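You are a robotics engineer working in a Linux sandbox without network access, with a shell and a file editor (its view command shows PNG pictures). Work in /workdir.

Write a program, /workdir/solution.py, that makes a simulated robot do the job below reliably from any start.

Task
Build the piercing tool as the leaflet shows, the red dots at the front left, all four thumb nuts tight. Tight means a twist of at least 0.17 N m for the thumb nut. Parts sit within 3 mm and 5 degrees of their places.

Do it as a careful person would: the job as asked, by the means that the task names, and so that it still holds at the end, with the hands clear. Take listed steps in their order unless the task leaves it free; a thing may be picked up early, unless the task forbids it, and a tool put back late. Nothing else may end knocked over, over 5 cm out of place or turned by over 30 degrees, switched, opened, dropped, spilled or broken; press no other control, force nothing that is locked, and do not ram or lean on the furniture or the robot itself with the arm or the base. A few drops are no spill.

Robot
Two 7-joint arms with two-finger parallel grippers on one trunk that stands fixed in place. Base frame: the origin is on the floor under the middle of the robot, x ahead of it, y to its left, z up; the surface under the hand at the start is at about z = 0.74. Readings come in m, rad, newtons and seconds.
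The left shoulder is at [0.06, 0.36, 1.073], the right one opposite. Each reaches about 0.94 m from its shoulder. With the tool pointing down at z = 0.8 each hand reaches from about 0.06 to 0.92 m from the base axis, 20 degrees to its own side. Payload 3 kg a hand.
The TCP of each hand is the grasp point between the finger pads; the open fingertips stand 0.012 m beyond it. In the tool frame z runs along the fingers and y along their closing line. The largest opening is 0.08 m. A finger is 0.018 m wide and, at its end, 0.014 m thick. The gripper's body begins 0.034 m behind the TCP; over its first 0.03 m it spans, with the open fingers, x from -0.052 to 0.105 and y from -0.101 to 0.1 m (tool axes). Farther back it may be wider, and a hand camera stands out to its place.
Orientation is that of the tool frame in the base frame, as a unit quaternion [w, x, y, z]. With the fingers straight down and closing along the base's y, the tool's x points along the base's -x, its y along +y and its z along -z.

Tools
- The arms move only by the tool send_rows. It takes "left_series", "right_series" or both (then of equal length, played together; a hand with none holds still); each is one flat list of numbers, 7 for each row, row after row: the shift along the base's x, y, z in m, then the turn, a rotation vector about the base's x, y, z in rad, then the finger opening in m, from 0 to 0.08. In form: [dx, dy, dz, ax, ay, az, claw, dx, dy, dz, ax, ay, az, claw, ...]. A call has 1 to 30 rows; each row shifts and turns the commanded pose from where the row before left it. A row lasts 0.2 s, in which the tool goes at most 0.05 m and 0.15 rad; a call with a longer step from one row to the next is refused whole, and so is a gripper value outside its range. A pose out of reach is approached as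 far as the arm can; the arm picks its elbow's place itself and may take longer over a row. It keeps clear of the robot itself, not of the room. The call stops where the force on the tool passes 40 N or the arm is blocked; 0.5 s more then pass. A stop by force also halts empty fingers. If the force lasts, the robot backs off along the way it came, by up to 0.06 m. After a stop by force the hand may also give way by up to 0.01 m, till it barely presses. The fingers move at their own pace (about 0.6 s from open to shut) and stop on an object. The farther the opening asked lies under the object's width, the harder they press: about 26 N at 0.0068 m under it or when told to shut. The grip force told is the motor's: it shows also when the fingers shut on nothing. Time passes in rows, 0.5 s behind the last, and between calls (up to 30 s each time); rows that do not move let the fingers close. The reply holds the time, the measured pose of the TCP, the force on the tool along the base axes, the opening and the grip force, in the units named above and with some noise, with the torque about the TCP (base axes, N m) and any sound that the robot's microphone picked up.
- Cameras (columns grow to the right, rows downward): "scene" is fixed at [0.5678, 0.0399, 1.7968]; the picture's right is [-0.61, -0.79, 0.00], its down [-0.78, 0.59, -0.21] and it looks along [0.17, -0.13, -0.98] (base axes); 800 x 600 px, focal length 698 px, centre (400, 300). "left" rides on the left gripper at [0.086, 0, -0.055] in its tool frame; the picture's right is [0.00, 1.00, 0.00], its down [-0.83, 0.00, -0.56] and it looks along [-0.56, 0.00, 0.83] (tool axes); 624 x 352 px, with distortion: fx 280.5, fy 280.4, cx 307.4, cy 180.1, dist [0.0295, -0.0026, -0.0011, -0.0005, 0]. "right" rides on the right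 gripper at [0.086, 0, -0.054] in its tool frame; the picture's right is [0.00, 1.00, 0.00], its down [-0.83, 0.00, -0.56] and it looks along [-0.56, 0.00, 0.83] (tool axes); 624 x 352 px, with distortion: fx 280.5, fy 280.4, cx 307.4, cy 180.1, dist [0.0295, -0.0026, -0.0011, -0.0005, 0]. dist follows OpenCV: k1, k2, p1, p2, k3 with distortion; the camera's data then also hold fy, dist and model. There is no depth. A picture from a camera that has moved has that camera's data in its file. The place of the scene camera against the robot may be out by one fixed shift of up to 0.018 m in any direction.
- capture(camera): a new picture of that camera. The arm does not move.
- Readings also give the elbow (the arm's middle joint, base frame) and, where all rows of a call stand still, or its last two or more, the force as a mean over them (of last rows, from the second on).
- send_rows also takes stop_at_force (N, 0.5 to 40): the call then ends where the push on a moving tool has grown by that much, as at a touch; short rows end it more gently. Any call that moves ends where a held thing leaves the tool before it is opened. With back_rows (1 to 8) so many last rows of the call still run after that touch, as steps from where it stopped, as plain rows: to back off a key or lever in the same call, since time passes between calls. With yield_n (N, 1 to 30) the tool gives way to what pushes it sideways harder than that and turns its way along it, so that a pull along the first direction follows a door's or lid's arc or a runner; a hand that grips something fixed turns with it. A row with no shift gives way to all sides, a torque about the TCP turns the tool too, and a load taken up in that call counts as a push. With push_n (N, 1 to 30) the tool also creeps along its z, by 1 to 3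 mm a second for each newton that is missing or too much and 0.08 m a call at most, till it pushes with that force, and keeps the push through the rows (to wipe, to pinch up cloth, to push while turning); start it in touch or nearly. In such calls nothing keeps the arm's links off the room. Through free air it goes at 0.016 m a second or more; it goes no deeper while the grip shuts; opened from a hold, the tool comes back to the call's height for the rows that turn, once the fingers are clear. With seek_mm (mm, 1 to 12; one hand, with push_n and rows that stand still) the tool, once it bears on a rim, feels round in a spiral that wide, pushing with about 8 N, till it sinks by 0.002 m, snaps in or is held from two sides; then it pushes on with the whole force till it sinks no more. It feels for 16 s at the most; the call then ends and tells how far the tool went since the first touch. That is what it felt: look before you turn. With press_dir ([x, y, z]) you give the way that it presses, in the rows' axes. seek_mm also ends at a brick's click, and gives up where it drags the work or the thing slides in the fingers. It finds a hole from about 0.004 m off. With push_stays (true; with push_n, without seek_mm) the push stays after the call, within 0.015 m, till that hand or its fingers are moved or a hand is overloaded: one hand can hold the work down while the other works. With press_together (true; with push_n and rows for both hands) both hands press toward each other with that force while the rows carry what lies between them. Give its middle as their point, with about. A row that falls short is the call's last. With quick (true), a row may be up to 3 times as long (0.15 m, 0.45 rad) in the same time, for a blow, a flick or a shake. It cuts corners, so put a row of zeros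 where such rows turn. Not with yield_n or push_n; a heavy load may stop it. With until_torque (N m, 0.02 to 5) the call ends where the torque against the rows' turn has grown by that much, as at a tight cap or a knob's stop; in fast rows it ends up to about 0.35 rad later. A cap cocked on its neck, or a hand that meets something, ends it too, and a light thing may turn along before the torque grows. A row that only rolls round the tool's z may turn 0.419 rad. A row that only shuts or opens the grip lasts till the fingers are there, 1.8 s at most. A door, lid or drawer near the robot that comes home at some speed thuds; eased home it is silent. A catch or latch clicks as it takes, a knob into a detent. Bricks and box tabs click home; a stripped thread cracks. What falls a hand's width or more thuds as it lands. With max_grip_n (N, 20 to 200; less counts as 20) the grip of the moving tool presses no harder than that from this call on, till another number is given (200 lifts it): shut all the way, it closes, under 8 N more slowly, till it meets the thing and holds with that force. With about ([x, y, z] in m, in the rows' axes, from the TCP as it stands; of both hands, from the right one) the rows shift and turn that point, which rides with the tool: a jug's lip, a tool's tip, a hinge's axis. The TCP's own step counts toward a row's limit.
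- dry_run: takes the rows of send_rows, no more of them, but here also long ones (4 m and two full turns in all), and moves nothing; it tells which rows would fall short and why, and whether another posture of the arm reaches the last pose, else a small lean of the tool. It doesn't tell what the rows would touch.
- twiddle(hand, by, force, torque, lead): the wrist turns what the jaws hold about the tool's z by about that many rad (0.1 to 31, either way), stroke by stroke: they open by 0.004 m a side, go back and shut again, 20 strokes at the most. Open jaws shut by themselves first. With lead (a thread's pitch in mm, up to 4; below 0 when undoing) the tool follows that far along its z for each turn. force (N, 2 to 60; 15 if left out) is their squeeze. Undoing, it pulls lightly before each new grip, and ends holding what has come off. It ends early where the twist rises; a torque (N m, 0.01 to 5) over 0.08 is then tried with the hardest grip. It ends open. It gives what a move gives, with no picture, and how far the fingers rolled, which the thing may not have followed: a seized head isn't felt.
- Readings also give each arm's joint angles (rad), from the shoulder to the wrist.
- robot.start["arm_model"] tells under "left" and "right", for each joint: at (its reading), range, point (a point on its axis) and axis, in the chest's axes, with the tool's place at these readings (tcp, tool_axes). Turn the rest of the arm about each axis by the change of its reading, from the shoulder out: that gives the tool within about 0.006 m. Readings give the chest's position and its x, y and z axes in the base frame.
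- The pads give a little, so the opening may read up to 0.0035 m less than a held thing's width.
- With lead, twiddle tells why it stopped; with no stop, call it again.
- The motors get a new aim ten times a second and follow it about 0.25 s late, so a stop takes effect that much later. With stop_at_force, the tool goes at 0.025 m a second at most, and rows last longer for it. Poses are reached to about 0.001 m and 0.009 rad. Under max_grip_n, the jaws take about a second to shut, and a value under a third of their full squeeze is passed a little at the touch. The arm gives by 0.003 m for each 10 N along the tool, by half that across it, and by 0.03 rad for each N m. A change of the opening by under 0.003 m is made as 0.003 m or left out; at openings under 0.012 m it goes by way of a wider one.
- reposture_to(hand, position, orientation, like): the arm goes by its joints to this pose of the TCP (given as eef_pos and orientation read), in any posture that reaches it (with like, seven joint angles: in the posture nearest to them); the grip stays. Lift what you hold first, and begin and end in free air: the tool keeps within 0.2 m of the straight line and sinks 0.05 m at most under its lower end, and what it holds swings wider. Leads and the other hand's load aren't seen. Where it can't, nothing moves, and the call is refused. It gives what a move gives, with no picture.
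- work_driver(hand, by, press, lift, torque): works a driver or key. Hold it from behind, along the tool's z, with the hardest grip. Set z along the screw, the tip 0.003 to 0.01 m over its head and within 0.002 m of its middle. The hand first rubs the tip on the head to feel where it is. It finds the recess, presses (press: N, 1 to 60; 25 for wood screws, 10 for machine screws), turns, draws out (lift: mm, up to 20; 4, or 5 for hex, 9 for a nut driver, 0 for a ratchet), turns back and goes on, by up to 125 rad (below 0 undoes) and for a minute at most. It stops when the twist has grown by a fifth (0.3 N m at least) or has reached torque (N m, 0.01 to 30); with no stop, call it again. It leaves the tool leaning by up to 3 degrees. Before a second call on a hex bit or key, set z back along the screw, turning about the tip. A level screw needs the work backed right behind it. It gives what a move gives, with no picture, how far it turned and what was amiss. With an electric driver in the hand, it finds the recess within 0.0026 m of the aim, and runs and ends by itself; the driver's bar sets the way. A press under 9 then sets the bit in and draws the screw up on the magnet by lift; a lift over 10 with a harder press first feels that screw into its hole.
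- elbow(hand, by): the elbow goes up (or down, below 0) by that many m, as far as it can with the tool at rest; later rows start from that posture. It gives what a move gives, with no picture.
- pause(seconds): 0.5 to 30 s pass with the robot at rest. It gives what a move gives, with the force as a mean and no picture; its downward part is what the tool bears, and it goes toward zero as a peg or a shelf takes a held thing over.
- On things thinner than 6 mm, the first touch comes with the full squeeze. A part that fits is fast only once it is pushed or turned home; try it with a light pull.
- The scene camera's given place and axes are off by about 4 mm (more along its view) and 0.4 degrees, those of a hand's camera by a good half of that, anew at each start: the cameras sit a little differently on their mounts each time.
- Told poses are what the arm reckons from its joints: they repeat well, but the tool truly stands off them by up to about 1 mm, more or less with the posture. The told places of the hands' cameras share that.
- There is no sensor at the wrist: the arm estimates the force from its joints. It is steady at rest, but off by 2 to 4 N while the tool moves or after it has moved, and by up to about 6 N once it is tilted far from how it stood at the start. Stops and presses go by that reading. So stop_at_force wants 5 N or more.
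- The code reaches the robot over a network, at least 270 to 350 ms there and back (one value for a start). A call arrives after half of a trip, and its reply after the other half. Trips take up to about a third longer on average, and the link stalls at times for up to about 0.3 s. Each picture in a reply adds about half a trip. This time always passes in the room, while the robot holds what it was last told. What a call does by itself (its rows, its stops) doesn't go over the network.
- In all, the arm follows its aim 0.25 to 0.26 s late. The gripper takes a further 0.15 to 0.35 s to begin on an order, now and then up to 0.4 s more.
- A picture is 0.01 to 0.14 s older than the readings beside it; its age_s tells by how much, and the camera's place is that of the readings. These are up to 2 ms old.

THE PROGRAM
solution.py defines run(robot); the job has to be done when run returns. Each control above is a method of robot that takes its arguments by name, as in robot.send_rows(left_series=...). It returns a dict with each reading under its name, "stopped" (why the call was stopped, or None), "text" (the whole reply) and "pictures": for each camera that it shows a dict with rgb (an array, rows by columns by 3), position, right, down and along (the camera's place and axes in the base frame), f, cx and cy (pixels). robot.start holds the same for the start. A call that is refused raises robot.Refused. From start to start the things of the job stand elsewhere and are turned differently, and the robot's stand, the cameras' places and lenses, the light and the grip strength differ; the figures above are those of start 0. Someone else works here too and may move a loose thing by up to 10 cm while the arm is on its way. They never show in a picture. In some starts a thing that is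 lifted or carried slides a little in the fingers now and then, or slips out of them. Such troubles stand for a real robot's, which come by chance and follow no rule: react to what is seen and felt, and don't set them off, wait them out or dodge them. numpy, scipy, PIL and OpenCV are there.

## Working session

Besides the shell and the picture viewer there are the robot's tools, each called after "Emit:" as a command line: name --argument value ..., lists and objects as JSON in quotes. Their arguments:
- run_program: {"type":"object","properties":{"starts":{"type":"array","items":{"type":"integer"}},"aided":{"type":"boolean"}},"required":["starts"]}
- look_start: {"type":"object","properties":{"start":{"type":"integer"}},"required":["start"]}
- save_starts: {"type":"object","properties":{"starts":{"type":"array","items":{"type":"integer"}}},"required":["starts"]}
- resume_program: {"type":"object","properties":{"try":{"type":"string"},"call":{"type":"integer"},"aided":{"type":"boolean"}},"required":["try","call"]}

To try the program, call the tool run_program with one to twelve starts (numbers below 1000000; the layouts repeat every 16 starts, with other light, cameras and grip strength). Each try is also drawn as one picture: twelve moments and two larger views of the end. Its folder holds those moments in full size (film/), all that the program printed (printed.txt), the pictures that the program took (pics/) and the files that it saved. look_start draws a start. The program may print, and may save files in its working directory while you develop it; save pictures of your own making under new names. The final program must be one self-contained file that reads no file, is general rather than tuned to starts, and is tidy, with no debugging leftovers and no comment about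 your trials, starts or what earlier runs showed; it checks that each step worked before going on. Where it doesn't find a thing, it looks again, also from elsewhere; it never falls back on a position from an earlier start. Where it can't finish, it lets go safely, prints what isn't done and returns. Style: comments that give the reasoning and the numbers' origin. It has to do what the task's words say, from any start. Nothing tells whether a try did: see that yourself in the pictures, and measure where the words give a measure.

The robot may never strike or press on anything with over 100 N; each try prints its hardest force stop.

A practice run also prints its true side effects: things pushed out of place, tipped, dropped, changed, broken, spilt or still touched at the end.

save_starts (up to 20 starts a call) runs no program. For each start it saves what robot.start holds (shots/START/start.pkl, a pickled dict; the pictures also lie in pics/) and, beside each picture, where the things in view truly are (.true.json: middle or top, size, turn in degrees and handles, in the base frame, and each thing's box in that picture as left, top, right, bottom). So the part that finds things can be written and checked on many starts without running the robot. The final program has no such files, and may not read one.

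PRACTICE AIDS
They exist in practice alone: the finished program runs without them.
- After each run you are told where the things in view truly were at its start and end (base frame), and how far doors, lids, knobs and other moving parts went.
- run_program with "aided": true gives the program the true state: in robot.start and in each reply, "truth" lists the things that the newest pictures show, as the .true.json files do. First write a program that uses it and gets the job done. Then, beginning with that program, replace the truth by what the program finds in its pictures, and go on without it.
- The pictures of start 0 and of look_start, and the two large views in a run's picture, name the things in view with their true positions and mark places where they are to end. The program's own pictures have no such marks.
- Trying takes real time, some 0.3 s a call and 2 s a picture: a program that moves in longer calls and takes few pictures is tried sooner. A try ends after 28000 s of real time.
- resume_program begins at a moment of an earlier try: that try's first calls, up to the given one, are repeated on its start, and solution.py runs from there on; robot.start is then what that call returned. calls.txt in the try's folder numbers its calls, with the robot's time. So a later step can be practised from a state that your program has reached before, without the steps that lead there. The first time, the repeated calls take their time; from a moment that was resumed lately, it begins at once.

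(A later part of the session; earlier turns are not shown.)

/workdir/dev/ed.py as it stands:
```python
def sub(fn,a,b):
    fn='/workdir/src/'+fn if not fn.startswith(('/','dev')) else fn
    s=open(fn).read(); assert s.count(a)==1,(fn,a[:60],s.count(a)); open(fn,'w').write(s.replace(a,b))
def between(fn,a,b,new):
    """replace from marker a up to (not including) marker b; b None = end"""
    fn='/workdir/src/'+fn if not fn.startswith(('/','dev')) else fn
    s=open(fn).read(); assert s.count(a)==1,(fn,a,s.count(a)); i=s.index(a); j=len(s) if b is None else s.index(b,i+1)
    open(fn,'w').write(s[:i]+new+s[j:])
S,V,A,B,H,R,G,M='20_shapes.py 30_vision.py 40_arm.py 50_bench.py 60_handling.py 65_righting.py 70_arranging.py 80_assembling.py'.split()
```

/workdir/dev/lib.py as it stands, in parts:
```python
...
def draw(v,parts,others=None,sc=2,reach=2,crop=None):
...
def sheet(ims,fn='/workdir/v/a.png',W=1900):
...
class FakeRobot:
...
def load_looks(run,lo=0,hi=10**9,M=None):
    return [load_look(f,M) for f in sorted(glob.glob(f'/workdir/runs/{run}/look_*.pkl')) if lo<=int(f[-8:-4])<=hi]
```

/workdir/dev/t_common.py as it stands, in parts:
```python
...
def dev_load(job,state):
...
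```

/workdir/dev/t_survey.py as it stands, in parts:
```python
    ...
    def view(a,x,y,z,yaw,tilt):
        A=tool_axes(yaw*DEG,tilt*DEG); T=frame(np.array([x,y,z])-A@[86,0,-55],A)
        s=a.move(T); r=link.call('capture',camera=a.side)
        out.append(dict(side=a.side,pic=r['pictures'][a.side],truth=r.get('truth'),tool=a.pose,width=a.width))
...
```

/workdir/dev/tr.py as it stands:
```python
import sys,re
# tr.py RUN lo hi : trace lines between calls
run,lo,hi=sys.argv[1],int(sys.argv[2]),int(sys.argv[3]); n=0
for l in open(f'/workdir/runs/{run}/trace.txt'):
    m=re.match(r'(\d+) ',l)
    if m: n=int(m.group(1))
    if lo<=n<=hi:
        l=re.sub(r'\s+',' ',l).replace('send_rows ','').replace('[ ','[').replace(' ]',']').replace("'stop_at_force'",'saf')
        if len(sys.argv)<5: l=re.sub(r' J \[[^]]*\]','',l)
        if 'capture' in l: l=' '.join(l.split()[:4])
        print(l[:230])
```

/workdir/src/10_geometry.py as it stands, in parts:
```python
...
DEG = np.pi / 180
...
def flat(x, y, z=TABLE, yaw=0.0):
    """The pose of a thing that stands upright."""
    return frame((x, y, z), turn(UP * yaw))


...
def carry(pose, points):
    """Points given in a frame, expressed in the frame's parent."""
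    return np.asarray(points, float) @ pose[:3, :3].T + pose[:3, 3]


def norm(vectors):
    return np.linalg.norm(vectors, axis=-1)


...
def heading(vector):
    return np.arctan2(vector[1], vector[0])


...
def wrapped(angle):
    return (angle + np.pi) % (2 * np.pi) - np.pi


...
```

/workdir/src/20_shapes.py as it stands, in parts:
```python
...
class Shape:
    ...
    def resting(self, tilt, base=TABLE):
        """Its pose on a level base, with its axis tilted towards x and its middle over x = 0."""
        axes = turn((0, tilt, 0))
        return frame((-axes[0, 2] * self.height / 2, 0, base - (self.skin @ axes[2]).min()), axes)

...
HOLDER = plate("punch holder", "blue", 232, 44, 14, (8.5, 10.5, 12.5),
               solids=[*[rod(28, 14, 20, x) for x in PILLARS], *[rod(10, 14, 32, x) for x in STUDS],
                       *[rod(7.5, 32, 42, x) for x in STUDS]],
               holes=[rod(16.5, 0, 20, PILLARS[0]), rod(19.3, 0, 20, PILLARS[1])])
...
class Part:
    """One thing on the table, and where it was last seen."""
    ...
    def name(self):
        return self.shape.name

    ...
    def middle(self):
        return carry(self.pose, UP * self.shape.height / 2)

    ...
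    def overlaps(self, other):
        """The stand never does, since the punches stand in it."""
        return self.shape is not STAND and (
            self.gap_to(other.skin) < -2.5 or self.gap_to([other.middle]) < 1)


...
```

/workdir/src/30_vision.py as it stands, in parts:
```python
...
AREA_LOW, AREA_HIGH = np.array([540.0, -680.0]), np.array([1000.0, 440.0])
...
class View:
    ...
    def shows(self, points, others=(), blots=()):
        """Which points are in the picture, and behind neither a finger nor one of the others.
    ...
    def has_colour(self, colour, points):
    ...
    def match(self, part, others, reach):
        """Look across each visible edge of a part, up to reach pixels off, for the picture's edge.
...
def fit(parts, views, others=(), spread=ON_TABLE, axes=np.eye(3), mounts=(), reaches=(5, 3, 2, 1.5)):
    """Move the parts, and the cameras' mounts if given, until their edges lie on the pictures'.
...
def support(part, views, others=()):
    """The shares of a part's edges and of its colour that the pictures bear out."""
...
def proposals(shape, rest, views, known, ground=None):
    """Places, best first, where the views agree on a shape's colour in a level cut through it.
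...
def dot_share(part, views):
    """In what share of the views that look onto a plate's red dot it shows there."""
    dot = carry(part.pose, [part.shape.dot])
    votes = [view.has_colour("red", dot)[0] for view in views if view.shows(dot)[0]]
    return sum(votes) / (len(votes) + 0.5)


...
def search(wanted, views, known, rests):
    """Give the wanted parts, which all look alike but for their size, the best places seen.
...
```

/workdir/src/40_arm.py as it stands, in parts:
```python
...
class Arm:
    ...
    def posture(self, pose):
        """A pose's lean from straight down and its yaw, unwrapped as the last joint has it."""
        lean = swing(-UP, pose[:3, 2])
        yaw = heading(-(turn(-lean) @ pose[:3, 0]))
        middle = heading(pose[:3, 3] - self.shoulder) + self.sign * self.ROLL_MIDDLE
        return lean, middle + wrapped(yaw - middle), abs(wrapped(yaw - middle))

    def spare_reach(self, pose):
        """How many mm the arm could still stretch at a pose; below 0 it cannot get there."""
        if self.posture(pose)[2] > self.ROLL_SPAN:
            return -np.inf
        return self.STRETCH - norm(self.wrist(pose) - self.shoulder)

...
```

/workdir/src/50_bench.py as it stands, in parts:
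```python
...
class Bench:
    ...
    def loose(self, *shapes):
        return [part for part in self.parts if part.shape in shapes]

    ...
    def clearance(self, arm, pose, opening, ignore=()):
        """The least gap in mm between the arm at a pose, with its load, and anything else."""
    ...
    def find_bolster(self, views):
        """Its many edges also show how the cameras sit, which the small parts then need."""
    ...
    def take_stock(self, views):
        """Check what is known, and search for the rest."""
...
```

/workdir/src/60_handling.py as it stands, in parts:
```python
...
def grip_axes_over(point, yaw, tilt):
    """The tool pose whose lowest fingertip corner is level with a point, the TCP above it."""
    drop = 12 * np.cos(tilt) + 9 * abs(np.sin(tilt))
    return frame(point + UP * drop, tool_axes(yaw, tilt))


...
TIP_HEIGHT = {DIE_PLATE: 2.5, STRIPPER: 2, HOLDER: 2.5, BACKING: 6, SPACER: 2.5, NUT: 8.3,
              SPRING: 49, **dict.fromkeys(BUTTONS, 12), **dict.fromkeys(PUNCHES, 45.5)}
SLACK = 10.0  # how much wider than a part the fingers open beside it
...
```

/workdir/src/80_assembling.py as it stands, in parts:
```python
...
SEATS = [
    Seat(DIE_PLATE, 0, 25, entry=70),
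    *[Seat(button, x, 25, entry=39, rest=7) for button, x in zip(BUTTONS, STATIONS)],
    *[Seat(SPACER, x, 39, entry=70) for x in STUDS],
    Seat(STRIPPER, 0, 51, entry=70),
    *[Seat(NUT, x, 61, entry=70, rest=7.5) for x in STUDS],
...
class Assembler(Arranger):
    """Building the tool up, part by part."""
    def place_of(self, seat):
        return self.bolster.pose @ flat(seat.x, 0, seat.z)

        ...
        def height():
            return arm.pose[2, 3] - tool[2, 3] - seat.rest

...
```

```bash
cd /workdir && ls runs/041_start66/state_* | tail -3; ls runs/041_start68/state_* | tail -9|head -2;  ls runs/041_start69/state_* | head -4; python3 dev/tr.py 041_start66 1176 1190
```

```text
runs/041_start66/state_1554.pkl
runs/041_start66/state_1740.pkl
runs/041_start66/state_1930.pkl
runs/041_start68/state_0537.pkl
runs/041_start68/state_0554.pkl
runs/041_start69/state_0049.pkl
runs/041_start69/state_0174.pkl
runs/041_start69/state_0224.pkl
runs/041_start69/state_0413.pkl
1176 2174.4 r 10 [370.52 -48.76 -227.] 80.0 -> [768.4 -498.2 824.] F [-1.0, 0.5, 1.7] w 80.0 0.0 
1177 2176.1 r 4 [2.12 -0.56 -39.5] 80.0 -> [771.1 -498.6 783.6] F [0.4, 0.0, 1.4] w 80.0 0.0 
1178 2176.1 capture r
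# support punch holder [0.75 0.85] [770.57 -498.86 740.] 
1179 2178.2 r 1 [0. 0. 0.] 54.0 -> [771.1 -498.6 783.9] F [0.6, -0.2, 1.4] w 53.8 0.0 
1180 2180.9 r 9 [0.06 -0.1 -30.] 54.0 {saf: 10} -> [771.3 -498.5 753.9] F [0.0, -0.8, 1.3] w 53.8 0.0 
1181 2182.0 r 1 [-0.73 -0.36 0.6] 54.0 -> [770.1 -499.3 754.4] F [0.4, -0.4, 0.7] w 53.8 0.1 
1182 2183.9 r 1 [0. 0. 0.] 0.0 -> [769.9 -499.3 754.1] F [0.1, 0.1, 2.4] w 44.1 34.6 
1183 2185.5 r 3 [0. 0. 15.] 0.0 -> [769.4 -499.2 768.8] F [0.3, -0.6, -3.4] w 44.1 35.3 
# put_down ['right', '', ''] real 2049 
1184 2186.6 r 1 [0. 0. 16.6] 0.0 -> [769.9 -499.4 785.2] F [0.1, -1.3, -3.1] w 44.1 35.0 
1185 2187.8 r 1 [-1.3 -1.29 0.] 0.0 -> [769. -500.1 785.7] F [0.2, -0.3, -3.6] w 44.1 34.9 
1186 2189.1 r 2 [0. 0. -20.] 0.0 -> [769.1 -500.6 765.1] F [-0.9, -1.6, -3.4] w 44.1 35.2 
1187 2189.1 capture r
# measure_grip ['right', ''] real 2058 
# support punch holder [0.69 0.83] [769.46 -500.31 751.03] 
# grip change [0.34 0.21 -0.03] [-0.17 0. 0.1] 
1188 2192.2 r 8 [0.36 -0.1 -13.53] 0.0 {saf: 6} -> [769.5 -500.1 754.4] F [1.6, -0.1, -2.9] w 44.1 35.7 stopped in row 8 (right hand): the force on the tool passed its limit at 40 N (the readings are from after the 
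1189 2193.5 r 1 [0. 0. 0.] 54.1 -> [769.4 -500.1 754.6] F [1.0, -0.3, 0.9] w 53.8 0.1 
1190 2195.1 r 4 [0. 0. 25.] 54.1 -> [769. -500. 779.] F [-0.6, -2.2, -0.4] w 53.8 0.0 
```

```bash
cd /workdir && cat > dev/p1.py <<'E'
exec(open('/workdir/dev/lib.py').read())
def load_state(run,n):
    job=Assembler(FakeRobot()); k=dev_load(job,open(f'/workdir/runs/{run}/state_%04d.pkl'%n,'rb').read()); return job,k
if __name__=='__main__':
  for run,n in (('041_start66',1554),('041_start68',554),('041_start69',413)):
    job,k=load_state(run,n); seat=SEATS[k]; part=job.loose(seat.shape)[0]; arm=job.right
    print(run,seat.name,part.pose[:3,3],heading(part.pose[:3,0])/DEG,'bolster',job.bolster.pose[:3,3],heading(job.bolster.pose[:3,0])/DEG)
    place=job.place_of(seat)
    for tilt in (0,14,20):
      for end in (0,np.pi):
        for nm,pose in (('from',part.pose),('to',place)):
            tool=grip_axes_over(carry(pose,(0,0,TIP_HEIGHT[part.shape])),heading(pose[:3,0])+end,tilt*DEG)
            print(tilt,round(end/DEG),nm,'spare',round(arm.spare_reach(tool),1),'roll',round(arm.posture(tool)[2]/DEG),'gap',round(job.clearance(arm,tool,part.shape.width+SLACK,[part]),1),end=' | ')
        print()
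E
python3 dev/p1.py; ls runs/041_start68/state_* | tail -10
```

```text
041_start66 punch holder [ 769.94 -499.88  740.  ] 14.250974901894338 bolster [720.61 -13.81 740.  ] -90.56723152415799
0 0 from spare 73.7 roll 20 gap 15.0 | 0 0 to spare -inf roll 163 gap 15.0 | 
0 180 from spare -inf roll 160 gap 15.0 | 0 180 to spare 60.7 roll 17 gap 15.0 | 
14 0 from spare 28.9 roll 20 gap 15.0 | 14 0 to spare -inf roll 163 gap 15.0 | 
14 180 from spare -inf roll 160 gap 15.0 | 14 180 to spare 35.3 roll 17 gap 15.0 | 
20 0 from spare 8.1 roll 20 gap 15.0 | 20 0 to spare -inf roll 163 gap 15.0 | 
20 180 from spare -inf roll 160 gap 15.0 | 20 180 to spare 23.4 roll 17 gap 15.0 | 
041_start68 punch holder [ 823.33 -510.77  740.  ] 28.079614498441607 bolster [681.75 -49.97 740.  ] -87.2663848469572
0 0 from spare 20.0 roll 6 gap 15.0 | 0 0 to spare -inf roll 159 gap 15.0 | 
0 180 from spare -inf roll 174 gap 15.0 | 0 180 to spare 111.7 roll 21 gap 15.0 | 
14 0 from spare -18.8 roll 6 gap 15.0 | 14 0 to spare -inf roll 159 gap 15.0 | 
14 180 from spare -inf roll 174 gap 15.0 | 14 180 to spare 89.7 roll 21 gap 15.0 | 
20 0 from spare -36.9 roll 6 gap 15.0 | 20 0 to spare -inf roll 159 gap 15.0 | 
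20 180 from spare -inf roll 174 gap 15.0 | 20 180 to spare 79.2 roll 21 gap 15.0 | 
041_start69 die plate [ 811.26 -211.19  740.  ] -116.28606373217343 bolster [706.38 -28.61 740.  ] -89.10507815970323
0 0 from spare -inf roll 172 gap 15.0 | 0 0 to spare -inf roll 161 gap -11.4 | 
0 180 from spare 32.0 roll 8 gap 15.0 | 0 180 to spare 74.8 roll 19 gap -11.5 | 
14 0 from spare -inf roll 172 gap 15.0 | 14 0 to spare -inf roll 161 gap 2.7 | 
14 180 from spare 1.3 roll 8 gap 15.0 | 14 180 to spare 51.6 roll 19 gap 2.7 | 
20 0 from spare -inf roll 172 gap 15.0 | 20 0 to spare -inf roll 161 gap 0.4 | 
20 180 from spare -13.3 roll 8 gap 15.0 | 20 180 to spare 40.4 roll 19 gap 0.4 | 
runs/041_start68/state_0518.pkl
runs/041_start68/state_0537.pkl
runs/041_start68/state_0554.pkl
runs/041_start68/state_0750.pkl
runs/041_start68/state_0941.pkl
runs/041_start68/state_1132.pkl
runs/041_start68/state_1322.pkl
runs/041_start68/state_1514.pkl
runs/041_start68/state_1711.pkl
runs/041_start68/state_1903.pkl
```

```bash
cd /workdir && cat > dev/p2.py <<'E'
__name__='x'
exec(open('/workdir/dev/p1.py').read())
run='041_start71'
for f in sorted(glob.glob(f'runs/{run}/state_*.pkl')):
    n=int(f[-8:-4]); job,k=load_state(run,n)
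    h=job.loose(HOLDER)
    if h: print(n,k,h[0].pose[:3,3],round(heading(h[0].pose[:3,0])/DEG))
V=load_looks(run,0,48); job,k=load_state(run,sorted(int(f[-8:-4]) for f in glob.glob(f'runs/{run}/state_*.pkl'))[0])
for v in V: v.mount=getattr(job,v.d['side']).mount
h=job.loose(HOLDER)[0]
for spin in (0,180):
    t=Part(HOLDER,h.pose@flat(0,0,0,spin*DEG)); fit([t],V,[p for p in job.parts if p is not h])
    dot=carry(t.pose,[HOLDER.dot])
    print(spin,support(t,V,[p for p in job.parts if p is not h]),dot_share(t,V),[int(v.has_colour('red',dot)[0]) for v in V if v.shows(dot)[0]])
sheet([draw(v,[h],sc=2,crop=20) for v in V if v.shows(h.middle[None])[0]])
E
python3 dev/p2.py; grep -n "SETBACK\|holder" runs/041_start71/trace.txt | head -30
```

```text
47 0 [ 826.69 -484.6   740.  ] 162
198 0 [ 826.69 -484.6   740.  ] 162
245 1 [ 826.69 -484.6   740.  ] 162
265 2 [ 826.69 -484.6   740.  ] 162
283 2 [ 826.69 -484.6   740.  ] 162
303 3 [ 826.69 -484.6   740.  ] 162
320 3 [ 826.69 -484.6   740.  ] 162
340 4 [ 826.69 -484.6   740.  ] 162
359 4 [ 826.69 -484.6   740.  ] 162
377 5 [ 826.69 -484.6   740.  ] 162
395 6 [ 826.69 -484.6   740.  ] 162
413 7 [ 826.69 -484.6   740.  ] 162
434 8 [ 826.69 -484.6   740.  ] 162
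463 8 [ 826.69 -484.6   740.  ] 162
483 9 [ 826.69 -484.6   740.  ] 162
512 9 [ 826.69 -484.6   740.  ] 162
533 10 [ 826.69 -484.6   740.  ] 162
554 11 [ 826.69 -484.6   740.  ] 162
672 11 [ 811.7  -203.93  740.  ] -93
791 11 [ 810.76 -202.83  740.  ] -92
910 11 [ 810.58 -200.56  740.  ] -93
1030 11 [ 809.69 -198.71  740.  ] -92
1148 11 [ 810.4 -201.4  740. ] -91
1264 11 [ 810.39 -205.25  740.  ] -92
1385 11 [ 811.15 -203.54  740.  ] -92
0 (np.float64(0.5610432852386238), np.float64(0.8101910828025478)) 0.0 [0, 0, 0, 0, 0, 0]
180 (np.float64(0.8084876209315982), np.float64(0.814674256799494)) 0.8 [1, 1, 1, 1, 0, 1, 1]
851:# install ['punch holder'] real 1267
852:# choose ['punch holder'] real 1267
854:# take ['right', 'punch holder', ''] real 1267
860:#   support punch holder [0.52 0.78] [ 826.77 -484.41  740.  ]
870:#   support punch holder [0.47 0.87] [702.96 -42.66 858.98]
879:#   support punch holder [0.51 0.87] [648.22 -40.01 859.06]
895:#   support punch holder [0.55 0.78] [701.02 -46.32 859.66]
904:#   support punch holder [0.45 0.83] [646.67 -39.49 857.99]
920:#   support punch holder [0.55 0.61] [702.19 -53.99 861.85]
929:#   support punch holder [0.5  0.65] [647.37 -38.04 858.92]
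941:# SETBACK the punch holder does not go onto its seat
952:#   support punch holder [0.48 0.62] [ 809.87 -210.4   752.53]
961:#   support punch holder [0.55 0.85] [ 811.41 -208.21  740.  ]
962:#   support punch holder [0.48 0.86] [ 811.33 -209.59  740.  ]
963:#   support punch holder [0.53 0.85] [ 811.39 -208.5   740.  ]
964:#   support punch holder [0.17 0.74] [ 812.21 -211.23  740.  ]
965:#   support punch holder [0.18 0.68] [ 811.8  -212.45  740.  ]
966:#   support punch holder [0.16 0.66] [ 811.47 -211.66  740.  ]
967:#   support punch holder [0.13 0.64] [ 810.94 -214.01  740.  ]
1019:# install ['punch holder'] real 1641
1020:# choose ['punch holder'] real 1641
1022:# take ['right', 'punch holder', ''] real 1641
1027:#   support punch holder [0.56 0.84] [ 811.72 -202.92  740.  ]
1040:#   support punch holder [0.36 0.81] [701.67 -38.91 860.12]
1049:#   support punch holder [0.39 0.81] [646.29 -37.79 858.54]
1066:#   support punch holder [0.47 0.78] [701.34 -42.49 858.96]
1075:#   support punch holder [0.54 0.78] [645.95 -40.98 859.33]
1092:#   support punch holder [0.52 0.77] [701.51 -41.31 860.65]
1101:#   support punch holder [0.48 0.77] [646.82 -37.48 858.72]
1112:# SETBACK the punch holder does not go onto its seat
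```

View /workdir/v/a.png

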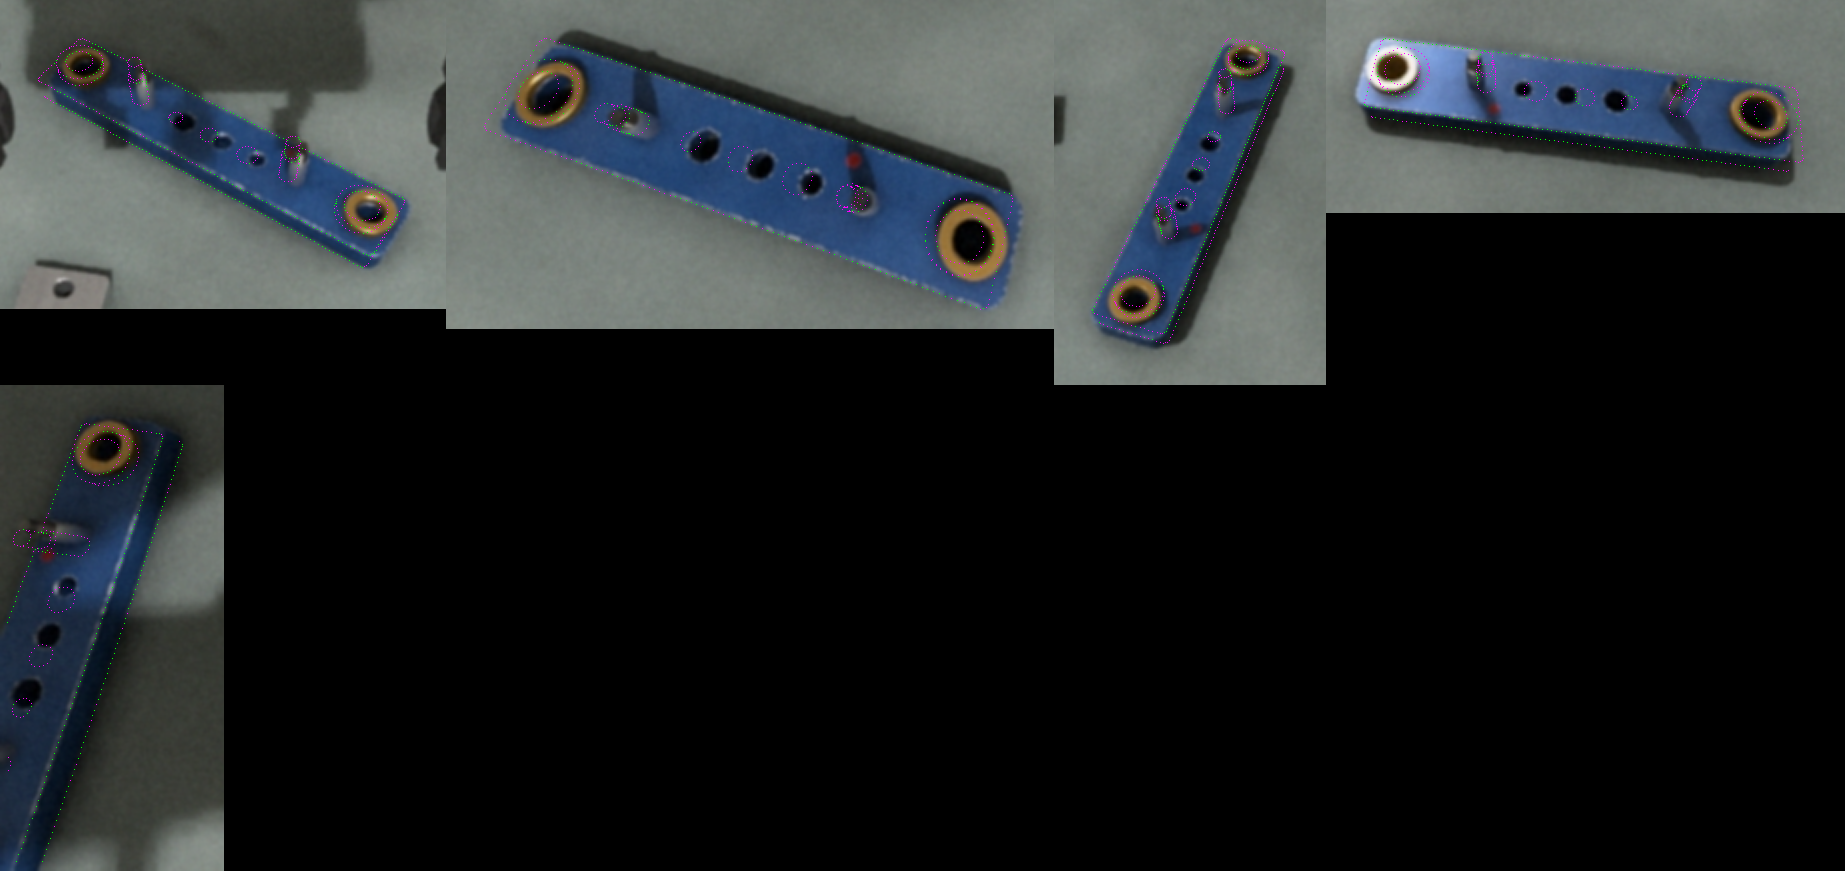

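```bash
cd /workdir && cat dev/d1.py; cat > dev/p3.py <<'E'
__name__='x'
exec(open('/workdir/dev/p1.py').read())
run='041_start71'
job=Assembler(FakeRobot())
V=load_looks(run,0,47,dict(left=job.left.mount,right=job.right.mount))
t=time.time(); job.find_bolster(V); print(len(V),time.time()-t,job.left.mount.error,job.right.mount.error)
for place in itertools.islice(proposals(HOLDER,HOLDER.resting(0),V,job.parts),2):
    print('place',place[:3,3],heading(place[:3,0])/DEG)
    for aside,spin in itertools.product([0,-8,8],[0,180]):
        trial=Part(HOLDER,place@flat(0,aside,0,spin*DEG)@HOLDER.resting(0))
        fit([trial],V,job.parts,reaches=(7,5,3,2,1.5))
        print(aside,spin,trial.pose[:3,3],round(heading(trial.pose[:3,0])/DEG),np.round(support(trial,V,job.parts),2),dot_share(trial,V))
E
python3 dev/p3.py
```

```text
exec(open('/workdir/dev/lib.py').read())
run=sys.argv[1]; M={'left':Mount(),'right':Mount()}
fs=sorted(glob.glob(f'/workdir/runs/{run}/look_*.pkl'))
lo=int([l for l in open(f'/workdir/runs/{run}/printed.txt') if 'looks from' in l][0].split()[-1])
V=[load_look(f) for f in fs if int(f[-8:-4])>lo]
V=V[:12] if len(sys.argv)<3 else V[12:]
job=V[0].job
for v in V: v.mount=getattr(job,v.d['side']).mount
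T={}
for v in V:
    for t in v.d['truth']: T[(t['name'],tuple(t['centre']))]=t['tilt']
for p in list(job.parts):
    if not job.relocate(p,V): job.note_lost(p); print('lost',p.name)
for kind in KINDS:
    wanted=[p for p in job.missing if p.shape in kind]
    if not wanted: continue
    t0=time.time()
    rests=[(t,TABLE,None) for t in kind[0].tilts]
    found=[s for r in rests for s in sightings(wanted,V,job.parts,*r)]
    got=search(wanted,V,job.parts,rests) if 0 else None
    placed=[]
    for sc,trial in sorted(found,key=lambda e:-e[0]):
        free=[p for p in wanted if p.shape is trial.shape and p not in placed]
        if free and not any(p.overlaps(trial) for p in placed):
            free[0].pose=trial.pose; placed.append(free[0])
            alt=[(round(s,2),t.name[:3],round(t.tilt/DEG)) for s,t in sorted(found,key=lambda e:-e[0]) if norm(t.middle-trial.middle)<12 and (t.shape is not trial.shape or t.pose[:3,2]@trial.pose[:3,2]<0.95 and (abs(t.pose[:3,2]@trial.pose[:3,2])<0.95 or kind[0] in (NUT,*PUNCHES)))][:1]
            tr=[(norm(1000*np.array(k[1])-trial.middle),v) for k,v in T.items() if k[0]==trial.name]
            print(' ',trial.name.ljust(18),trial.middle.round(),'tilt',round(trial.tilt/DEG),'score',round(sc,2),'paint',round(support(trial,V,job.parts)[1],2),'truth',np.round(min(tr),1) if tr else None,'next',alt)
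    job.note_found(placed); print(kind[0].name,len(placed),'of',len(wanted),round(time.time()-t0),'s')
sheet([draw(v,job.parts,sc=1.5) for v in [V[i] for i in (0,1,7,10)]])
19 1.0278260707855225 [ 0.58  0.91 -1.92 -0.   -0.   -0.  ] [ 0.22  2.16 -3.57  0.   -0.   -0.  ]
place [ 834. -488.    0.] -18.0
0 0 [ 828.23 -485.14  740.  ] -18 [0.45 0.8 ] 0.0
0 180 [ 827.68 -484.95  740.  ] 162 [0.47 0.8 ] 0.0
-8 0 [ 829.54 -494.43  740.  ] -18 [0.19 0.7 ] 0.0
-8 180 [ 832.79 -495.24  740.  ] 162 [0.19 0.69] 0.0
8 0 [ 831.2  -486.08  740.  ] -18 [0.42 0.81] 0.0
8 180 [ 830.18 -485.74  740.  ] 162 [0.44 0.81] 0.0
place [ 795. -476.    0.] -18.0
0 0 [ 796.47 -474.96  740.  ] -18 [0.42 0.75] 0.0
0 180 [ 795.33 -474.62  740.  ] 162 [0.41 0.75] 0.0
-8 0 [ 794.19 -482.96  740.  ] -18 [0.19 0.64] 0.0
-8 180 [ 794.29 -482.95  740.  ] 162 [0.19 0.65] 0.0
8 0 [ 796.3 -474.9  740. ] -18 [0.42 0.75] 0.0
8 180 [ 795.36 -474.62  740.  ] 162 [0.41 0.75] 0.0
```

```bash
cd /workdir && python3 - <<'E'
exec(open('dev/ed.py').read())
between(V,'def sightings(','def search(','''def trial_fits(shape, poses, views, known):
    """(share of edges, share of colour, part) for a fit from each pose, best first."""
    trials = [Part(shape, pose) for pose in poses]
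    for trial in trials:
        fit([trial], views, known, reaches=(7, 5, 3, 2, 1.5))
    return sorted(((*support(trial, views, known), trial) for trial in trials),
                  key=lambda entry: -entry[0])


def sightings(wanted, views, known, tilt, base, ground):
    """(score, part) for whatever looks like one of the wanted parts at that tilt and height."""
    shapes = list(dict.fromkeys(part.shape for part in wanted))
    typical, lying = shapes[len(shapes) // 2], np.sin(tilt) > 0.1
    places = proposals(typical, typical.resting(tilt, base), views, known, ground)
    for place, shape in itertools.product(
            itertools.islice(places, len(wanted) + (3 if typical.round else 1)), shapes):
        rest = shape.resting(tilt, base)
        if shape.round:
            poses = [place @ flat(0, 0, 0, spin * DEG) @ rest
                     for spin in (range(0, 360, 60) if lying else [0])]
        else:
            # Colour tells a plate's place only roughly: first find its sides, then its ends.
            sides = [place @ flat(0, y, 0) @ rest for y in (0, -8, 8)]
            plate = trial_fits(shape, sides, views, known)[0][2]
            poses = [plate.pose @ flat(x, 0, 0, spin * DEG)
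                     for x in range(-21, 22, 7) for spin in ((0, 180) if shape.dot else (0,))]
        for edges, paint, trial in trial_fits(shape, poses, views, known):
            # A lying part shows mostly its flanks, whose edges are faint.
            if (edges > (0.33 if lying else 0.45) and paint > 0.3 and dot_shows(trial, views)
                    and trial.middle[0] > AREA_LOW[0]
                    and not any(part.overlaps(trial) for part in known)):
                yield edges, trial


''')
between(V,'def dot_share(','def trial_fits(','''def dot_shows(part, views):
    """Whether a plate's red dot, if it has one, shows where its pose puts it."""
    if not part.shape.dot:
        return True
    dot = carry(part.pose, [part.shape.dot])
    votes = [view.has_colour("red", dot)[0] for view in views if view.shows(dot)[0]]
    return sum(votes) > 0.25 * len(votes)


''')
E
cat > dev/r1.py <<'E'
# first-survey regression: r1.py RUN...
__name__='x'
exec(open('/workdir/dev/p1.py').read())
for run in sys.argv[1:]:
    job=Assembler(FakeRobot()); first=min(int(f[-8:-4]) for f in glob.glob(f'/workdir/runs/{run}/state_*.pkl'))
    V=load_looks(run,0,first,dict(left=job.left.mount,right=job.right.mount))[:19]
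    T={}
    for v in V:
        for t in v.d['truth'] or []: T[(t['name'],tuple(t['centre']))]=t
    t0=time.time(); job.take_stock(V); out=[]
    for p in job.parts:
        tr=[(norm(1000*np.array(k[1])[:2]-p.middle[:2]),v) for k,v in T.items() if k[0]==p.name]
        d,t=min(tr,key=lambda e:e[0]) if tr else (np.nan,None)
        s=support(p,V,job.parts); e=f'{p.name.replace("die ","")[:9]} {s[0]:.2f}/{s[1]:.2f}'+(f' d{d:.1f}' if d<30 else '')
        if p.shape.dot:
            dot=carry(p.pose,[p.shape.dot]); votes=[v.has_colour("red",dot)[0] for v in V if v.shows(dot)[0]]
            e+=f' dot{sum(votes)}/{len(votes)}'
        if not p.shape.round and t: e+=f' y{wrapped(heading(p.pose[:3,0])-t["turn"]*DEG)/DEG:.0f}' if 'turn' in t else str(t.keys())
        out.append(e)
    print(run,round(time.time()-t0),'s MISSING',[p.name for p in job.missing],'; '.join(out),flush=True)
E
export OMP_NUM_THREADS=1; (python3 dev/r1.py 041_start64 041_start65 041_start66 041_start71 > /tmp/a.txt & python3 dev/r1.py 041_start67 041_start68 041_start69 041_start70 > /tmp/b.txt; wait); cat /tmp/a.txt /tmp/b.txt | cut -c1-900
```

```text
041_start64 39 s MISSING [] bolster 0.76/0.87 d0.0dict_keys(['name', 'centre', 'size', 'yaw', 'tilt', 'foot_top_z']); punch hol 0.75/0.82 d0.4 dot6/6dict_keys(['name', 'centre', 'size', 'yaw', 'tilt', 'foot_top_z']); punch sta 0.83/0.99; stripper  0.93/0.89 d0.5 dot7/9dict_keys(['name', 'centre', 'size', 'yaw', 'tilt', 'foot_top_z']); plate 0.83/0.96 d0.6 dot5/9dict_keys(['name', 'centre', 'size', 'yaw', 'tilt', 'foot_top_z']); backing p 0.64/0.92 d0.3dict_keys(['name', 'centre', 'size', 'yaw', 'tilt', 'foot_top_z']); spring 0.90/0.99 d0.6; spring 0.86/0.81 d0.2; thumb nut 0.83/0.75; thumb nut 0.83/0.95 d0.4; thumb nut 0.83/0.69; thumb nut 0.85/0.84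; medium bu 0.75/0.88 d0.6; small but 0.76/0.84 d0.6; large but 0.72/0.86 d0.3; spacer 0.87/0.88 d0.8; spacer 0.78/0.99 d0.4; small pun 0.78/0.99 d1.0; large pun 0.82/0.99 d0.6; medium pu 0.69/0.99 d0.5
041_start65 41 s MISSING [] bolster 0.77/0.83 d0.7dict_keys(['name', 'centre', 'size', 'yaw', 'tilt', 'foot_top_z']); punch hol 0.81/0.84 d0.4 dot5/6dict_keys(['name', 'centre', 'size', 'yaw', 'tilt', 'foot_top_z']); punch sta 0.79/1.00; stripper  0.94/0.98 d0.6 dot8/10dict_keys(['name', 'centre', 'size', 'yaw', 'tilt', 'foot_top_z']); plate 0.94/0.97 d0.9 dot8/8dict_keys(['name', 'centre', 'size', 'yaw', 'tilt', 'foot_top_z']); backing p 0.78/0.96 d0.5dict_keys(['name', 'centre', 'size', 'yaw', 'tilt', 'foot_top_z']); spring 0.74/0.98 d1.3; spring 0.75/0.98 d0.8; thumb nut 0.84/0.69; thumb nut 0.84/0.74; thumb nut 0.76/0.80 d0.6; thumb nut 0.75/0.90; medium bu 0.67/0.87 d1.1; small but 0.61/0.87 d1.1; large but 0.62/0.97 d0.7; spacer 0.75/0.99 d1.0; spacer 0.75/0.97 d1.2; large pun 0.77/0.99 d0.8; small pun 0.72/0.99 d0.9; medium pu 0.65/0.99 d0.6
041_start66 42 s MISSING [] bolster 0.83/0.89 d0.6dict_keys(['name', 'centre', 'size', 'yaw', 'tilt', 'foot_top_z']); punch hol 0.82/0.84 d0.8 dot6/6dict_keys(['name', 'centre', 'size', 'yaw', 'tilt', 'foot_top_z']); punch sta 0.90/0.99; stripper  0.96/0.99 d1.0 dot9/9dict_keys(['name', 'centre', 'size', 'yaw', 'tilt', 'foot_top_z']); plate 0.92/0.98 d0.9 dot4/5dict_keys(['name', 'centre', 'size', 'yaw', 'tilt', 'foot_top_z']); backing p 0.73/0.85 d1.1dict_keys(['name', 'centre', 'size', 'yaw', 'tilt', 'foot_top_z']); spring 0.93/0.87 d0.2; spring 0.94/0.98 d0.8; thumb nut 0.86/0.70; thumb nut 0.85/0.73; thumb nut 0.82/0.86; thumb nut 0.73/0.97 d0.8; medium bu 0.82/0.88 d0.7; small but 0.81/0.92 d0.6; large but 0.81/0.88 d0.3;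 spacer 0.88/0.98 d0.3; spacer 0.86/0.99 d0.8; large pun 0.84/0.99 d0.6; medium pu 0.80/0.99 d0.2; small pun 0.81/0.99 d0.6
041_start71 42 s MISSING [] bolster 0.80/0.87 d0.8dict_keys(['name', 'centre', 'size', 'yaw', 'tilt', 'foot_top_z']); punch hol 0.81/0.81 d0.4 dot6/7dict_keys(['name', 'centre', 'size', 'yaw', 'tilt', 'foot_top_z']); punch sta 0.89/1.00; stripper  0.96/0.88 d0.9 dot7/10dict_keys(['name', 'centre', 'size', 'yaw', 'tilt', 'foot_top_z']); plate 0.93/0.96 d0.1 dot8/9dict_keys(['name', 'centre', 'size', 'yaw', 'tilt', 'foot_top_z']); backing p 0.74/0.91 d0.7dict_keys(['name', 'centre', 'size', 'yaw', 'tilt', 'foot_top_z']); spring 0.89/0.86 d0.3; spring 0.91/0.87 d0.5; thumb nut 0.88/0.68; thumb nut 0.88/0.66; thumb nut 0.84/0.77 d0.5; thumb nut 0.87/0.76; large but 0.76/0.81 d0.2; medium bu 0.73/0.80 d0.6; small but 0.72/0.74 d0.9; spacer 0.91/0.98 d0.9; spacer 0.85/0.94 d0.3; large pun 0.83/0.99 d0.3; medium pu 0.83/0.98 d0.3; small pun 0.83/0.99 d0.5
041_start67 40 s MISSING [] bolster 0.79/0.88 d0.6dict_keys(['name', 'centre', 'size', 'yaw', 'tilt', 'foot_top_z']); punch hol 0.81/0.82 d1.0 dot6/7dict_keys(['name', 'centre', 'size', 'yaw', 'tilt', 'foot_top_z']); punch sta 0.89/0.99; stripper  0.95/0.79 d0.3 dot7/9dict_keys(['name', 'centre', 'size', 'yaw', 'tilt', 'foot_top_z']); plate 0.88/0.97 d0.7 dot6/7dict_keys(['name', 'centre', 'size', 'yaw', 'tilt', 'foot_top_z']); backing p 0.74/0.83 d0.3dict_keys(['name', 'centre', 'size', 'yaw', 'tilt', 'foot_top_z']); spring 0.87/0.85 d0.5; spring 0.87/0.87 d0.7; thumb nut 0.87/0.64; thumb nut 0.85/0.79; thumb nut 0.84/0.73; thumb nut 0.82/0.97 d0.3; medium bu 0.77/0.98 d0.2; large but 0.79/0.79 d0.6; small but 0.77/0.95 d0.8; spacer 0.87/0.98 d0.5; spacer 0.85/0.99 d0.7; large pun 0.84/0.99 d0.3; medium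 pu 0.81/0.99 d0.5; small pun 0.83/0.99 d0.2
041_start68 41 s MISSING [] bolster 0.84/0.85 d0.7dict_keys(['name', 'centre', 'size', 'yaw', 'tilt', 'foot_top_z']); punch hol 0.84/0.80 d1.5 dot5/5dict_keys(['name', 'centre', 'size', 'yaw', 'tilt', 'foot_top_z']); punch sta 0.91/1.00; stripper  0.98/0.98 d1.0 dot9/10dict_keys(['name', 'centre', 'size', 'yaw', 'tilt', 'foot_top_z']); plate 0.94/0.97 d0.7 dot9/9dict_keys(['name', 'centre', 'size', 'yaw', 'tilt', 'foot_top_z']); backing p 0.77/0.83 d0.6dict_keys(['name', 'centre', 'size', 'yaw', 'tilt', 'foot_top_z']); spring 0.92/0.84 d0.6; spring 0.92/0.98 d0.5; thumb nut 0.86/0.72; thumb nut 0.86/0.62; thumb nut 0.85/0.78; thumb nut 0.74/0.95 d0.6; medium bu 0.85/0.86 d1.1; small but 0.84/0.88 d0.2; large but 0.80/0.96 d0.7; spacer 0.85/0.98 d0.5; spacer 0.86/0.98 d0.3; large pun 0.84/0.99 d1.1; medium pu 0.88/0.99 d0.3; small pun 0.78/0.99 d0.3
041_start69 41 s MISSING [] bolster 0.80/0.83 d0.6dict_keys(['name', 'centre', 'size', 'yaw', 'tilt', 'foot_top_z']); punch hol 0.81/0.84 d0.2 dot5/5dict_keys(['name', 'centre', 'size', 'yaw', 'tilt', 'foot_top_z']); punch sta 0.93/0.99; stripper  0.95/0.94 d0.4 dot8/10dict_keys(['name', 'centre', 'size', 'yaw', 'tilt', 'foot_top_z']); plate 0.89/0.98 d0.7 dot6/7dict_keys(['name', 'centre', 'size', 'yaw', 'tilt', 'foot_top_z']); backing p 0.74/0.96 d0.3dict_keys(['name', 'centre', 'size', 'yaw', 'tilt', 'foot_top_z']); spring 0.92/0.87 d0.2; spring 0.91/0.98 d0.5; thumb nut 0.90/0.75; thumb nut 0.88/0.88; thumb nut 0.89/0.82; thumb nut 0.80/0.94 d0.3; large but 0.83/0.86 d0.3; medium bu 0.83/0.86 d0.5; small but 0.83/0.88 d0.5; spacer 0.88/0.99 d0.4; spacer 0.84/0.97 d0.4; large pun 0.90/0.99 d0.7; medium pu 0.83/0.99 d0.4; small pun 0.84/0.99 d0.8
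041_start70 41 s MISSING [] bolster 0.83/0.89 d0.3dict_keys(['name', 'centre', 'size', 'yaw', 'tilt', 'foot_top_z']); punch hol 0.86/0.84 d0.3 dot6/7dict_keys(['name', 'centre', 'size', 'yaw', 'tilt', 'foot_top_z']); punch sta 0.90/1.00; stripper  0.97/0.99 d0.3 dot10/10dict_keys(['name', 'centre', 'size', 'yaw', 'tilt', 'foot_top_z']); plate 0.94/0.97 d0.7 dot5/6dict_keys(['name', 'centre', 'size', 'yaw', 'tilt', 'foot_top_z']); backing p 0.79/0.82 d0.3dict_keys(['name', 'centre', 'size', 'yaw', 'tilt', 'foot_top_z']); spring 0.93/0.99 d0.4; spring 0.92/0.95 d0.2; thumb nut 0.86/0.76; thumb nut 0.89/0.76; thumb nut 0.89/0.84; thumb nut 0.82/0.91 d0.6; medium bu 0.86/0.82 d0.3; small but 0.87/0.90 d0.2; large but 0.83/0.97 d0.4; spacer 0.87/0.99 d0.8; spacer 0.85/0.99 d0.2; small pun 0.83/0.99 d0.6; medium pu 0.81/0.99 d0.5; large pun 0.85/0.99 d0.8
```

```bash
cd /workdir && sed -i "s/if not p.shape.round and t: e+=.*/if not p.shape.round and t: e+=' y%.0f'%(wrapped(heading(p.pose[:3,0])-t['yaw']*DEG)\/DEG)/" dev/r1.py && cat > dev/st1.py <<'E'
import re,sys,glob,collections,numpy as np
D=collections.defaultdict(list)
for run in sys.argv[1:]:
  for f in glob.glob(f'/workdir/runs/{run}*/trace.txt'):
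    ctx=None; cur=[]
    def flush():
        global cur
        if cur:
            b=max(cur,key=lambda c:c[1]); D[(b[3],b[0])].append((b[1],b[2],f.split('/')[-2][-2:],n))
        cur=[]
    for l in open(f):
        m=re.match(r'#   support (.*?) \[\s*([\d.]+)\s+([\d.]+)\s*\]',l)
        if m: cur.append((m.group(1),float(m.group(2)),float(m.group(3)),ctx)); continue
        flush()
        m=re.match(r'# (\w+) ',l)
        if m: ctx=m.group(1)
        m=re.match(r'(\d+) ',l)
        if m: n=int(m.group(1))
        if 'grip change' in l: ctx='after put'
for k in sorted(D):
    v=sorted(D[k]); print(k,len(v),'median',np.median([x[0] for x in v]).round(2),'low',[f'{a}/{b}@{r}:{n}' for a,b,r,n in v[:4]])
E
python3 dev/st1.py 041 | cut -c1-200
```

```text
('after put', 'die plate') 57 median 0.79 low ['0.22/0.48@70:298', '0.71/0.96@66:276', '0.73/0.96@69:628', '0.74/0.96@69:453']
('after put', 'die spring') 2 median 0.76 low ['0.7/0.45@71:63', '0.81/0.64@67:681']
('after put', 'large die button') 4 median 0.82 low ['0.8/0.78@69:68', '0.81/0.89@66:109', '0.84/0.89@68:182', '0.84/0.89@70:68']
('after put', 'medium die button') 7 median 0.75 low ['0.69/0.78@65:131', '0.71/0.89@67:65', '0.75/0.89@69:193', '0.75/0.89@71:82']
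('after put', 'punch holder') 120 median 0.75 low ['0.53/0.85@71:743', '0.53/0.85@71:1336', '0.53/0.87@71:858', '0.54/0.84@71:978']
('after put', 'punch stand') 4 median 0.84 low ['0.82/0.8@69:224', '0.83/0.82@65:316', '0.85/0.81@68:195', '0.87/0.78@70:268']
('after put', 'small die button') 6 median 0.68 low ['0.45/0.74@65:500', '0.49/0.92@65:303', '0.57/0.92@65:526', '0.79/0.92@69:212']
('after put', 'small punch') 4 median 0.7 low ['0.56/0.23@65:306', '0.7/0.92@70:258', '0.71/0.95@69:215', '0.73/0.95@68:187']
('after put', 'spacer') 7 median 0.69 low ['0.62/0.89@70:255', '0.63/0.89@66:149', '0.66/0.89@71:141', '0.69/0.89@66:168']
('after put', 'stripper plate') 4 median 0.78 low ['0.66/0.85@68:216', '0.77/0.24@71:217', '0.79/0.27@70:287', '0.83/0.98@66:245']
('after put', 'thumb nut') 15 median 0.53 low ['0.43/0.55@68:107', '0.49/0.53@67:85', '0.49/0.95@65:151', '0.49/0.95@66:129']
('bring_plate', 'die plate') 10 median 0.86 low ['0.76/0.97@67:190', '0.76/0.97@70:355', '0.82/0.97@67:184', '0.82/0.97@70:361']
('measure_grip', 'backing plate') 4 median 0.73 low ['0.62/0.53@64:811', '0.67/0.35@67:797', '0.78/0.47@65:942', '0.81/0.74@70:788']
('measure_grip', 'die plate') 56 median 0.74 low ['0.58/0.97@65:340', '0.63/0.81@64:263', '0.63/0.95@67:205', '0.68/0.82@66:288']
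('measure_grip', 'die spring') 16 median 0.72 low ['0.42/0.53@67:674', '0.59/0.84@66:594', '0.6/0.82@65:836', '0.63/0.74@64:711']
('measure_grip', 'large die button') 11 median 0.6 low ['0.57/0.71@66:102', '0.58/0.76@69:61', '0.59/0.39@64:426', '0.59/0.78@68:336']
('measure_grip', 'large punch') 4 median 0.48 low ['0.44/0.69@64:792', '0.48/0.74@65:924', '0.49/0.68@70:767', '0.56/0.76@67:777']
('measure_grip', 'medium die button') 14 median 0.68 low ['0.46/0.87@70:430', '0.51/0.59@65:575', '0.55/0.4@66:62', '0.55/0.59@65:124']
('measure_grip', 'medium punch') 4 median 0.52 low ['0.45/0.73@67:758', '0.52/0.82@64:771', '0.53/0.78@65:904', '0.61/0.83@70:749']
('measure_grip', 'punch holder') 176 median 0.64 low ['0.22/0.64@71:834', '0.22/0.69@71:1294', '0.23/0.59@71:952', '0.23/0.68@71:1414']
('measure_grip', 'small die button') 13 median 0.57 low ['0.04/0.32@65:493', '0.33/0.81@65:296', '0.42/0.8@65:539', '0.53/0.31@66:308']
('measure_grip', 'small punch') 4 median 0.42 low ['0.33/0.86@65:883', '0.4/0.77@64:754', '0.43/0.79@67:739', '0.43/0.82@70:732']
('measure_grip', 'spacer') 21 median 0.48 low ['0.37/0.88@70:526', '0.38/0.88@71:389', '0.39/0.88@68:374', '0.4/0.88@70:507']
('measure_grip', 'stripper plate') 11 median 0.83 low ['0.77/0.96@64:573', '0.78/0.7@71:210', '0.81/0.87@71:407', '0.81/0.98@66:238']
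('measure_grip', 'thumb nut') 37 median 0.6 low ['0.38/0.89@64:177', '0.44/0.89@65:164', '0.47/0.91@64:138', '0.48/0.94@70:807']
('pull_pillar', 'bolster') 72 median 0.78 low ['0.61/0.78@64:232', '0.63/0.78@64:240', '0.64/0.87@64:195', '0.65/0.84@64:187']
('seen_height', 'backing plate') 4 median 0.84 low ['0.77/0.7@64:816', '0.82/0.87@70:794', '0.85/0.7@65:948', '0.89/0.7@67:803']
('seen_height', 'die plate') 7 median 0.75 low ['0.74/0.94@71:245', '0.74/0.97@67:212', '0.75/0.91@64:271', '0.75/0.97@65:347']
('seen_height', 'die spring') 14 median 0.87 low ['0.69/0.69@65:826', '0.81/0.71@67:702', '0.82/0.57@64:718', '0.82/0.57@70:692']
('seen_height', 'large die button') 7 median 0.81 low ['0.67/0.89@64:435', '0.68/0.78@65:619', '0.75/0.89@67:306', '0.81/0.89@66:389']
('seen_height', 'large punch') 4 median 0.88 low ['0.86/0.95@65:930', '0.88/0.82@64:798', '0.89/0.79@70:775', '0.9/0.95@67:785']
('seen_height', 'medium die button') 7 median 0.79 low ['0.65/0.89@65:582', '0.72/0.89@70:438', '0.74/0.89@67:270', '0.79/0.72@66:353']
('seen_height', 'medium punch') 4 median 0.88 low ['0.87/0.87@65:912', '0.87/0.95@70:755', '0.88/0.95@67:766', '0.9/0.95@64:778']
('seen_height', 'punch holder') 4 median 0.7 low ['0.61/0.87@64:742', '0.7/0.86@65:871', '0.7/0.87@67:727', '0.72/0.85@70:718']
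('seen_height', 'small die button') 7 median 0.65 low ['0.36/0.85@66:317', '0.59/0.92@70:401', '0.63/0.65@64:290', '0.65/0.92@65:546']
('seen_height', 'small punch') 4 median 0.85 low ['0.81/0.95@65:891', '0.83/0.95@70:738', '0.87/0.95@64:760', '0.88/0.95@67:746']
('seen_height', 'spacer') 14 median 0.6 low ['0.42/0.83@65:676', '0.51/0.83@65:656', '0.54/0.75@64:495', '0.56/0.83@67:342']
('seen_height', 'stripper plate') 7 median 0.76 low ['0.7/0.77@67:379', '0.71/0.72@71:413', '0.72/0.82@66:465', '0.76/0.75@68:418']
('seen_height', 'thumb nut') 44 median 0.56 low ['0.38/0.87@70:571', '0.39/0.89@65:968', '0.43/0.76@71:434', '0.43/0.89@70:815']
('sight_tool', 'bolster') 157 median 0.73 low ['0.0/0.0@64:732', '0.0/0.0@65:859', '0.0/0.0@67:715', '0.0/0.0@70:707']
('take', 'backing plate') 4 median 0.64 low ['0.59/0.35@65:934', '0.62/0.82@64:802', '0.66/0.59@67:789', '0.71/0.72@70:779']
('take', 'die plate') 57 median 0.74 low ['0.65/0.97@68:230', '0.69/0.96@69:826', '0.69/0.98@67:194', '0.7/0.96@69:1309']
('take', 'die spring') 17 median 0.75 low ['0.58/0.65@67:666', '0.7/0.64@66:568', '0.72/0.41@67:685', '0.74/0.5@71:516']
('take', 'large die button') 12 median 0.75 low ['0.09/0.0@64:347', '0.34/0.89@65:604', '0.7/0.33@66:374', '0.7/0.44@64:418']
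('take', 'large punch') 4 median 0.81 low ['0.67/0.0@65:916', '0.79/0.74@70:759', '0.83/0.26@67:769', '0.84/0.95@64:782']
('take', 'medium die button') 16 median 0.79 low ['0.58/0.89@65:116', '0.62/0.83@65:54', '0.65/0.61@65:567', '0.69/0.89@66:338']
('take', 'medium punch') 4 median 0.7 low ['0.62/0.18@65:895', '0.67/0.95@70:741', '0.73/0.64@67:749', '0.8/0.95@64:763']
('take', 'punch holder') 124 median 0.74 low ['0.52/0.78@71:559', '0.53/0.87@71:1034', '0.56/0.84@71:676', '0.57/0.86@71:914']
('take', 'small die button') 15 median 0.65 low ['0.0/0.0@68:248', '0.42/0.47@65:420', '0.49/0.92@65:351', '0.59/0.92@67:216']
('take', 'small punch') 4 median 0.76 low ['0.71/0.95@70:722', '0.74/0.95@65:874', '0.78/0.95@64:745', '0.79/0.95@67:731']
('take', 'spacer') 22 median 0.58 low ['0.42/0.89@66:410', '0.48/0.89@65:175', '0.5/0.89@67:108', '0.53/0.89@66:133']
('take', 'stripper plate') 12 median 0.76 low ['0.7/0.55@64:564', '0.72/0.77@67:364', '0.72/0.88@68:403', '0.73/0.45@65:680']
('take', 'thumb nut') 38 median 0.63 low ['0.03/0.0@70:72', '0.46/0.95@65:750', '0.47/0.95@65:155', '0.48/0.95@64:149']
```

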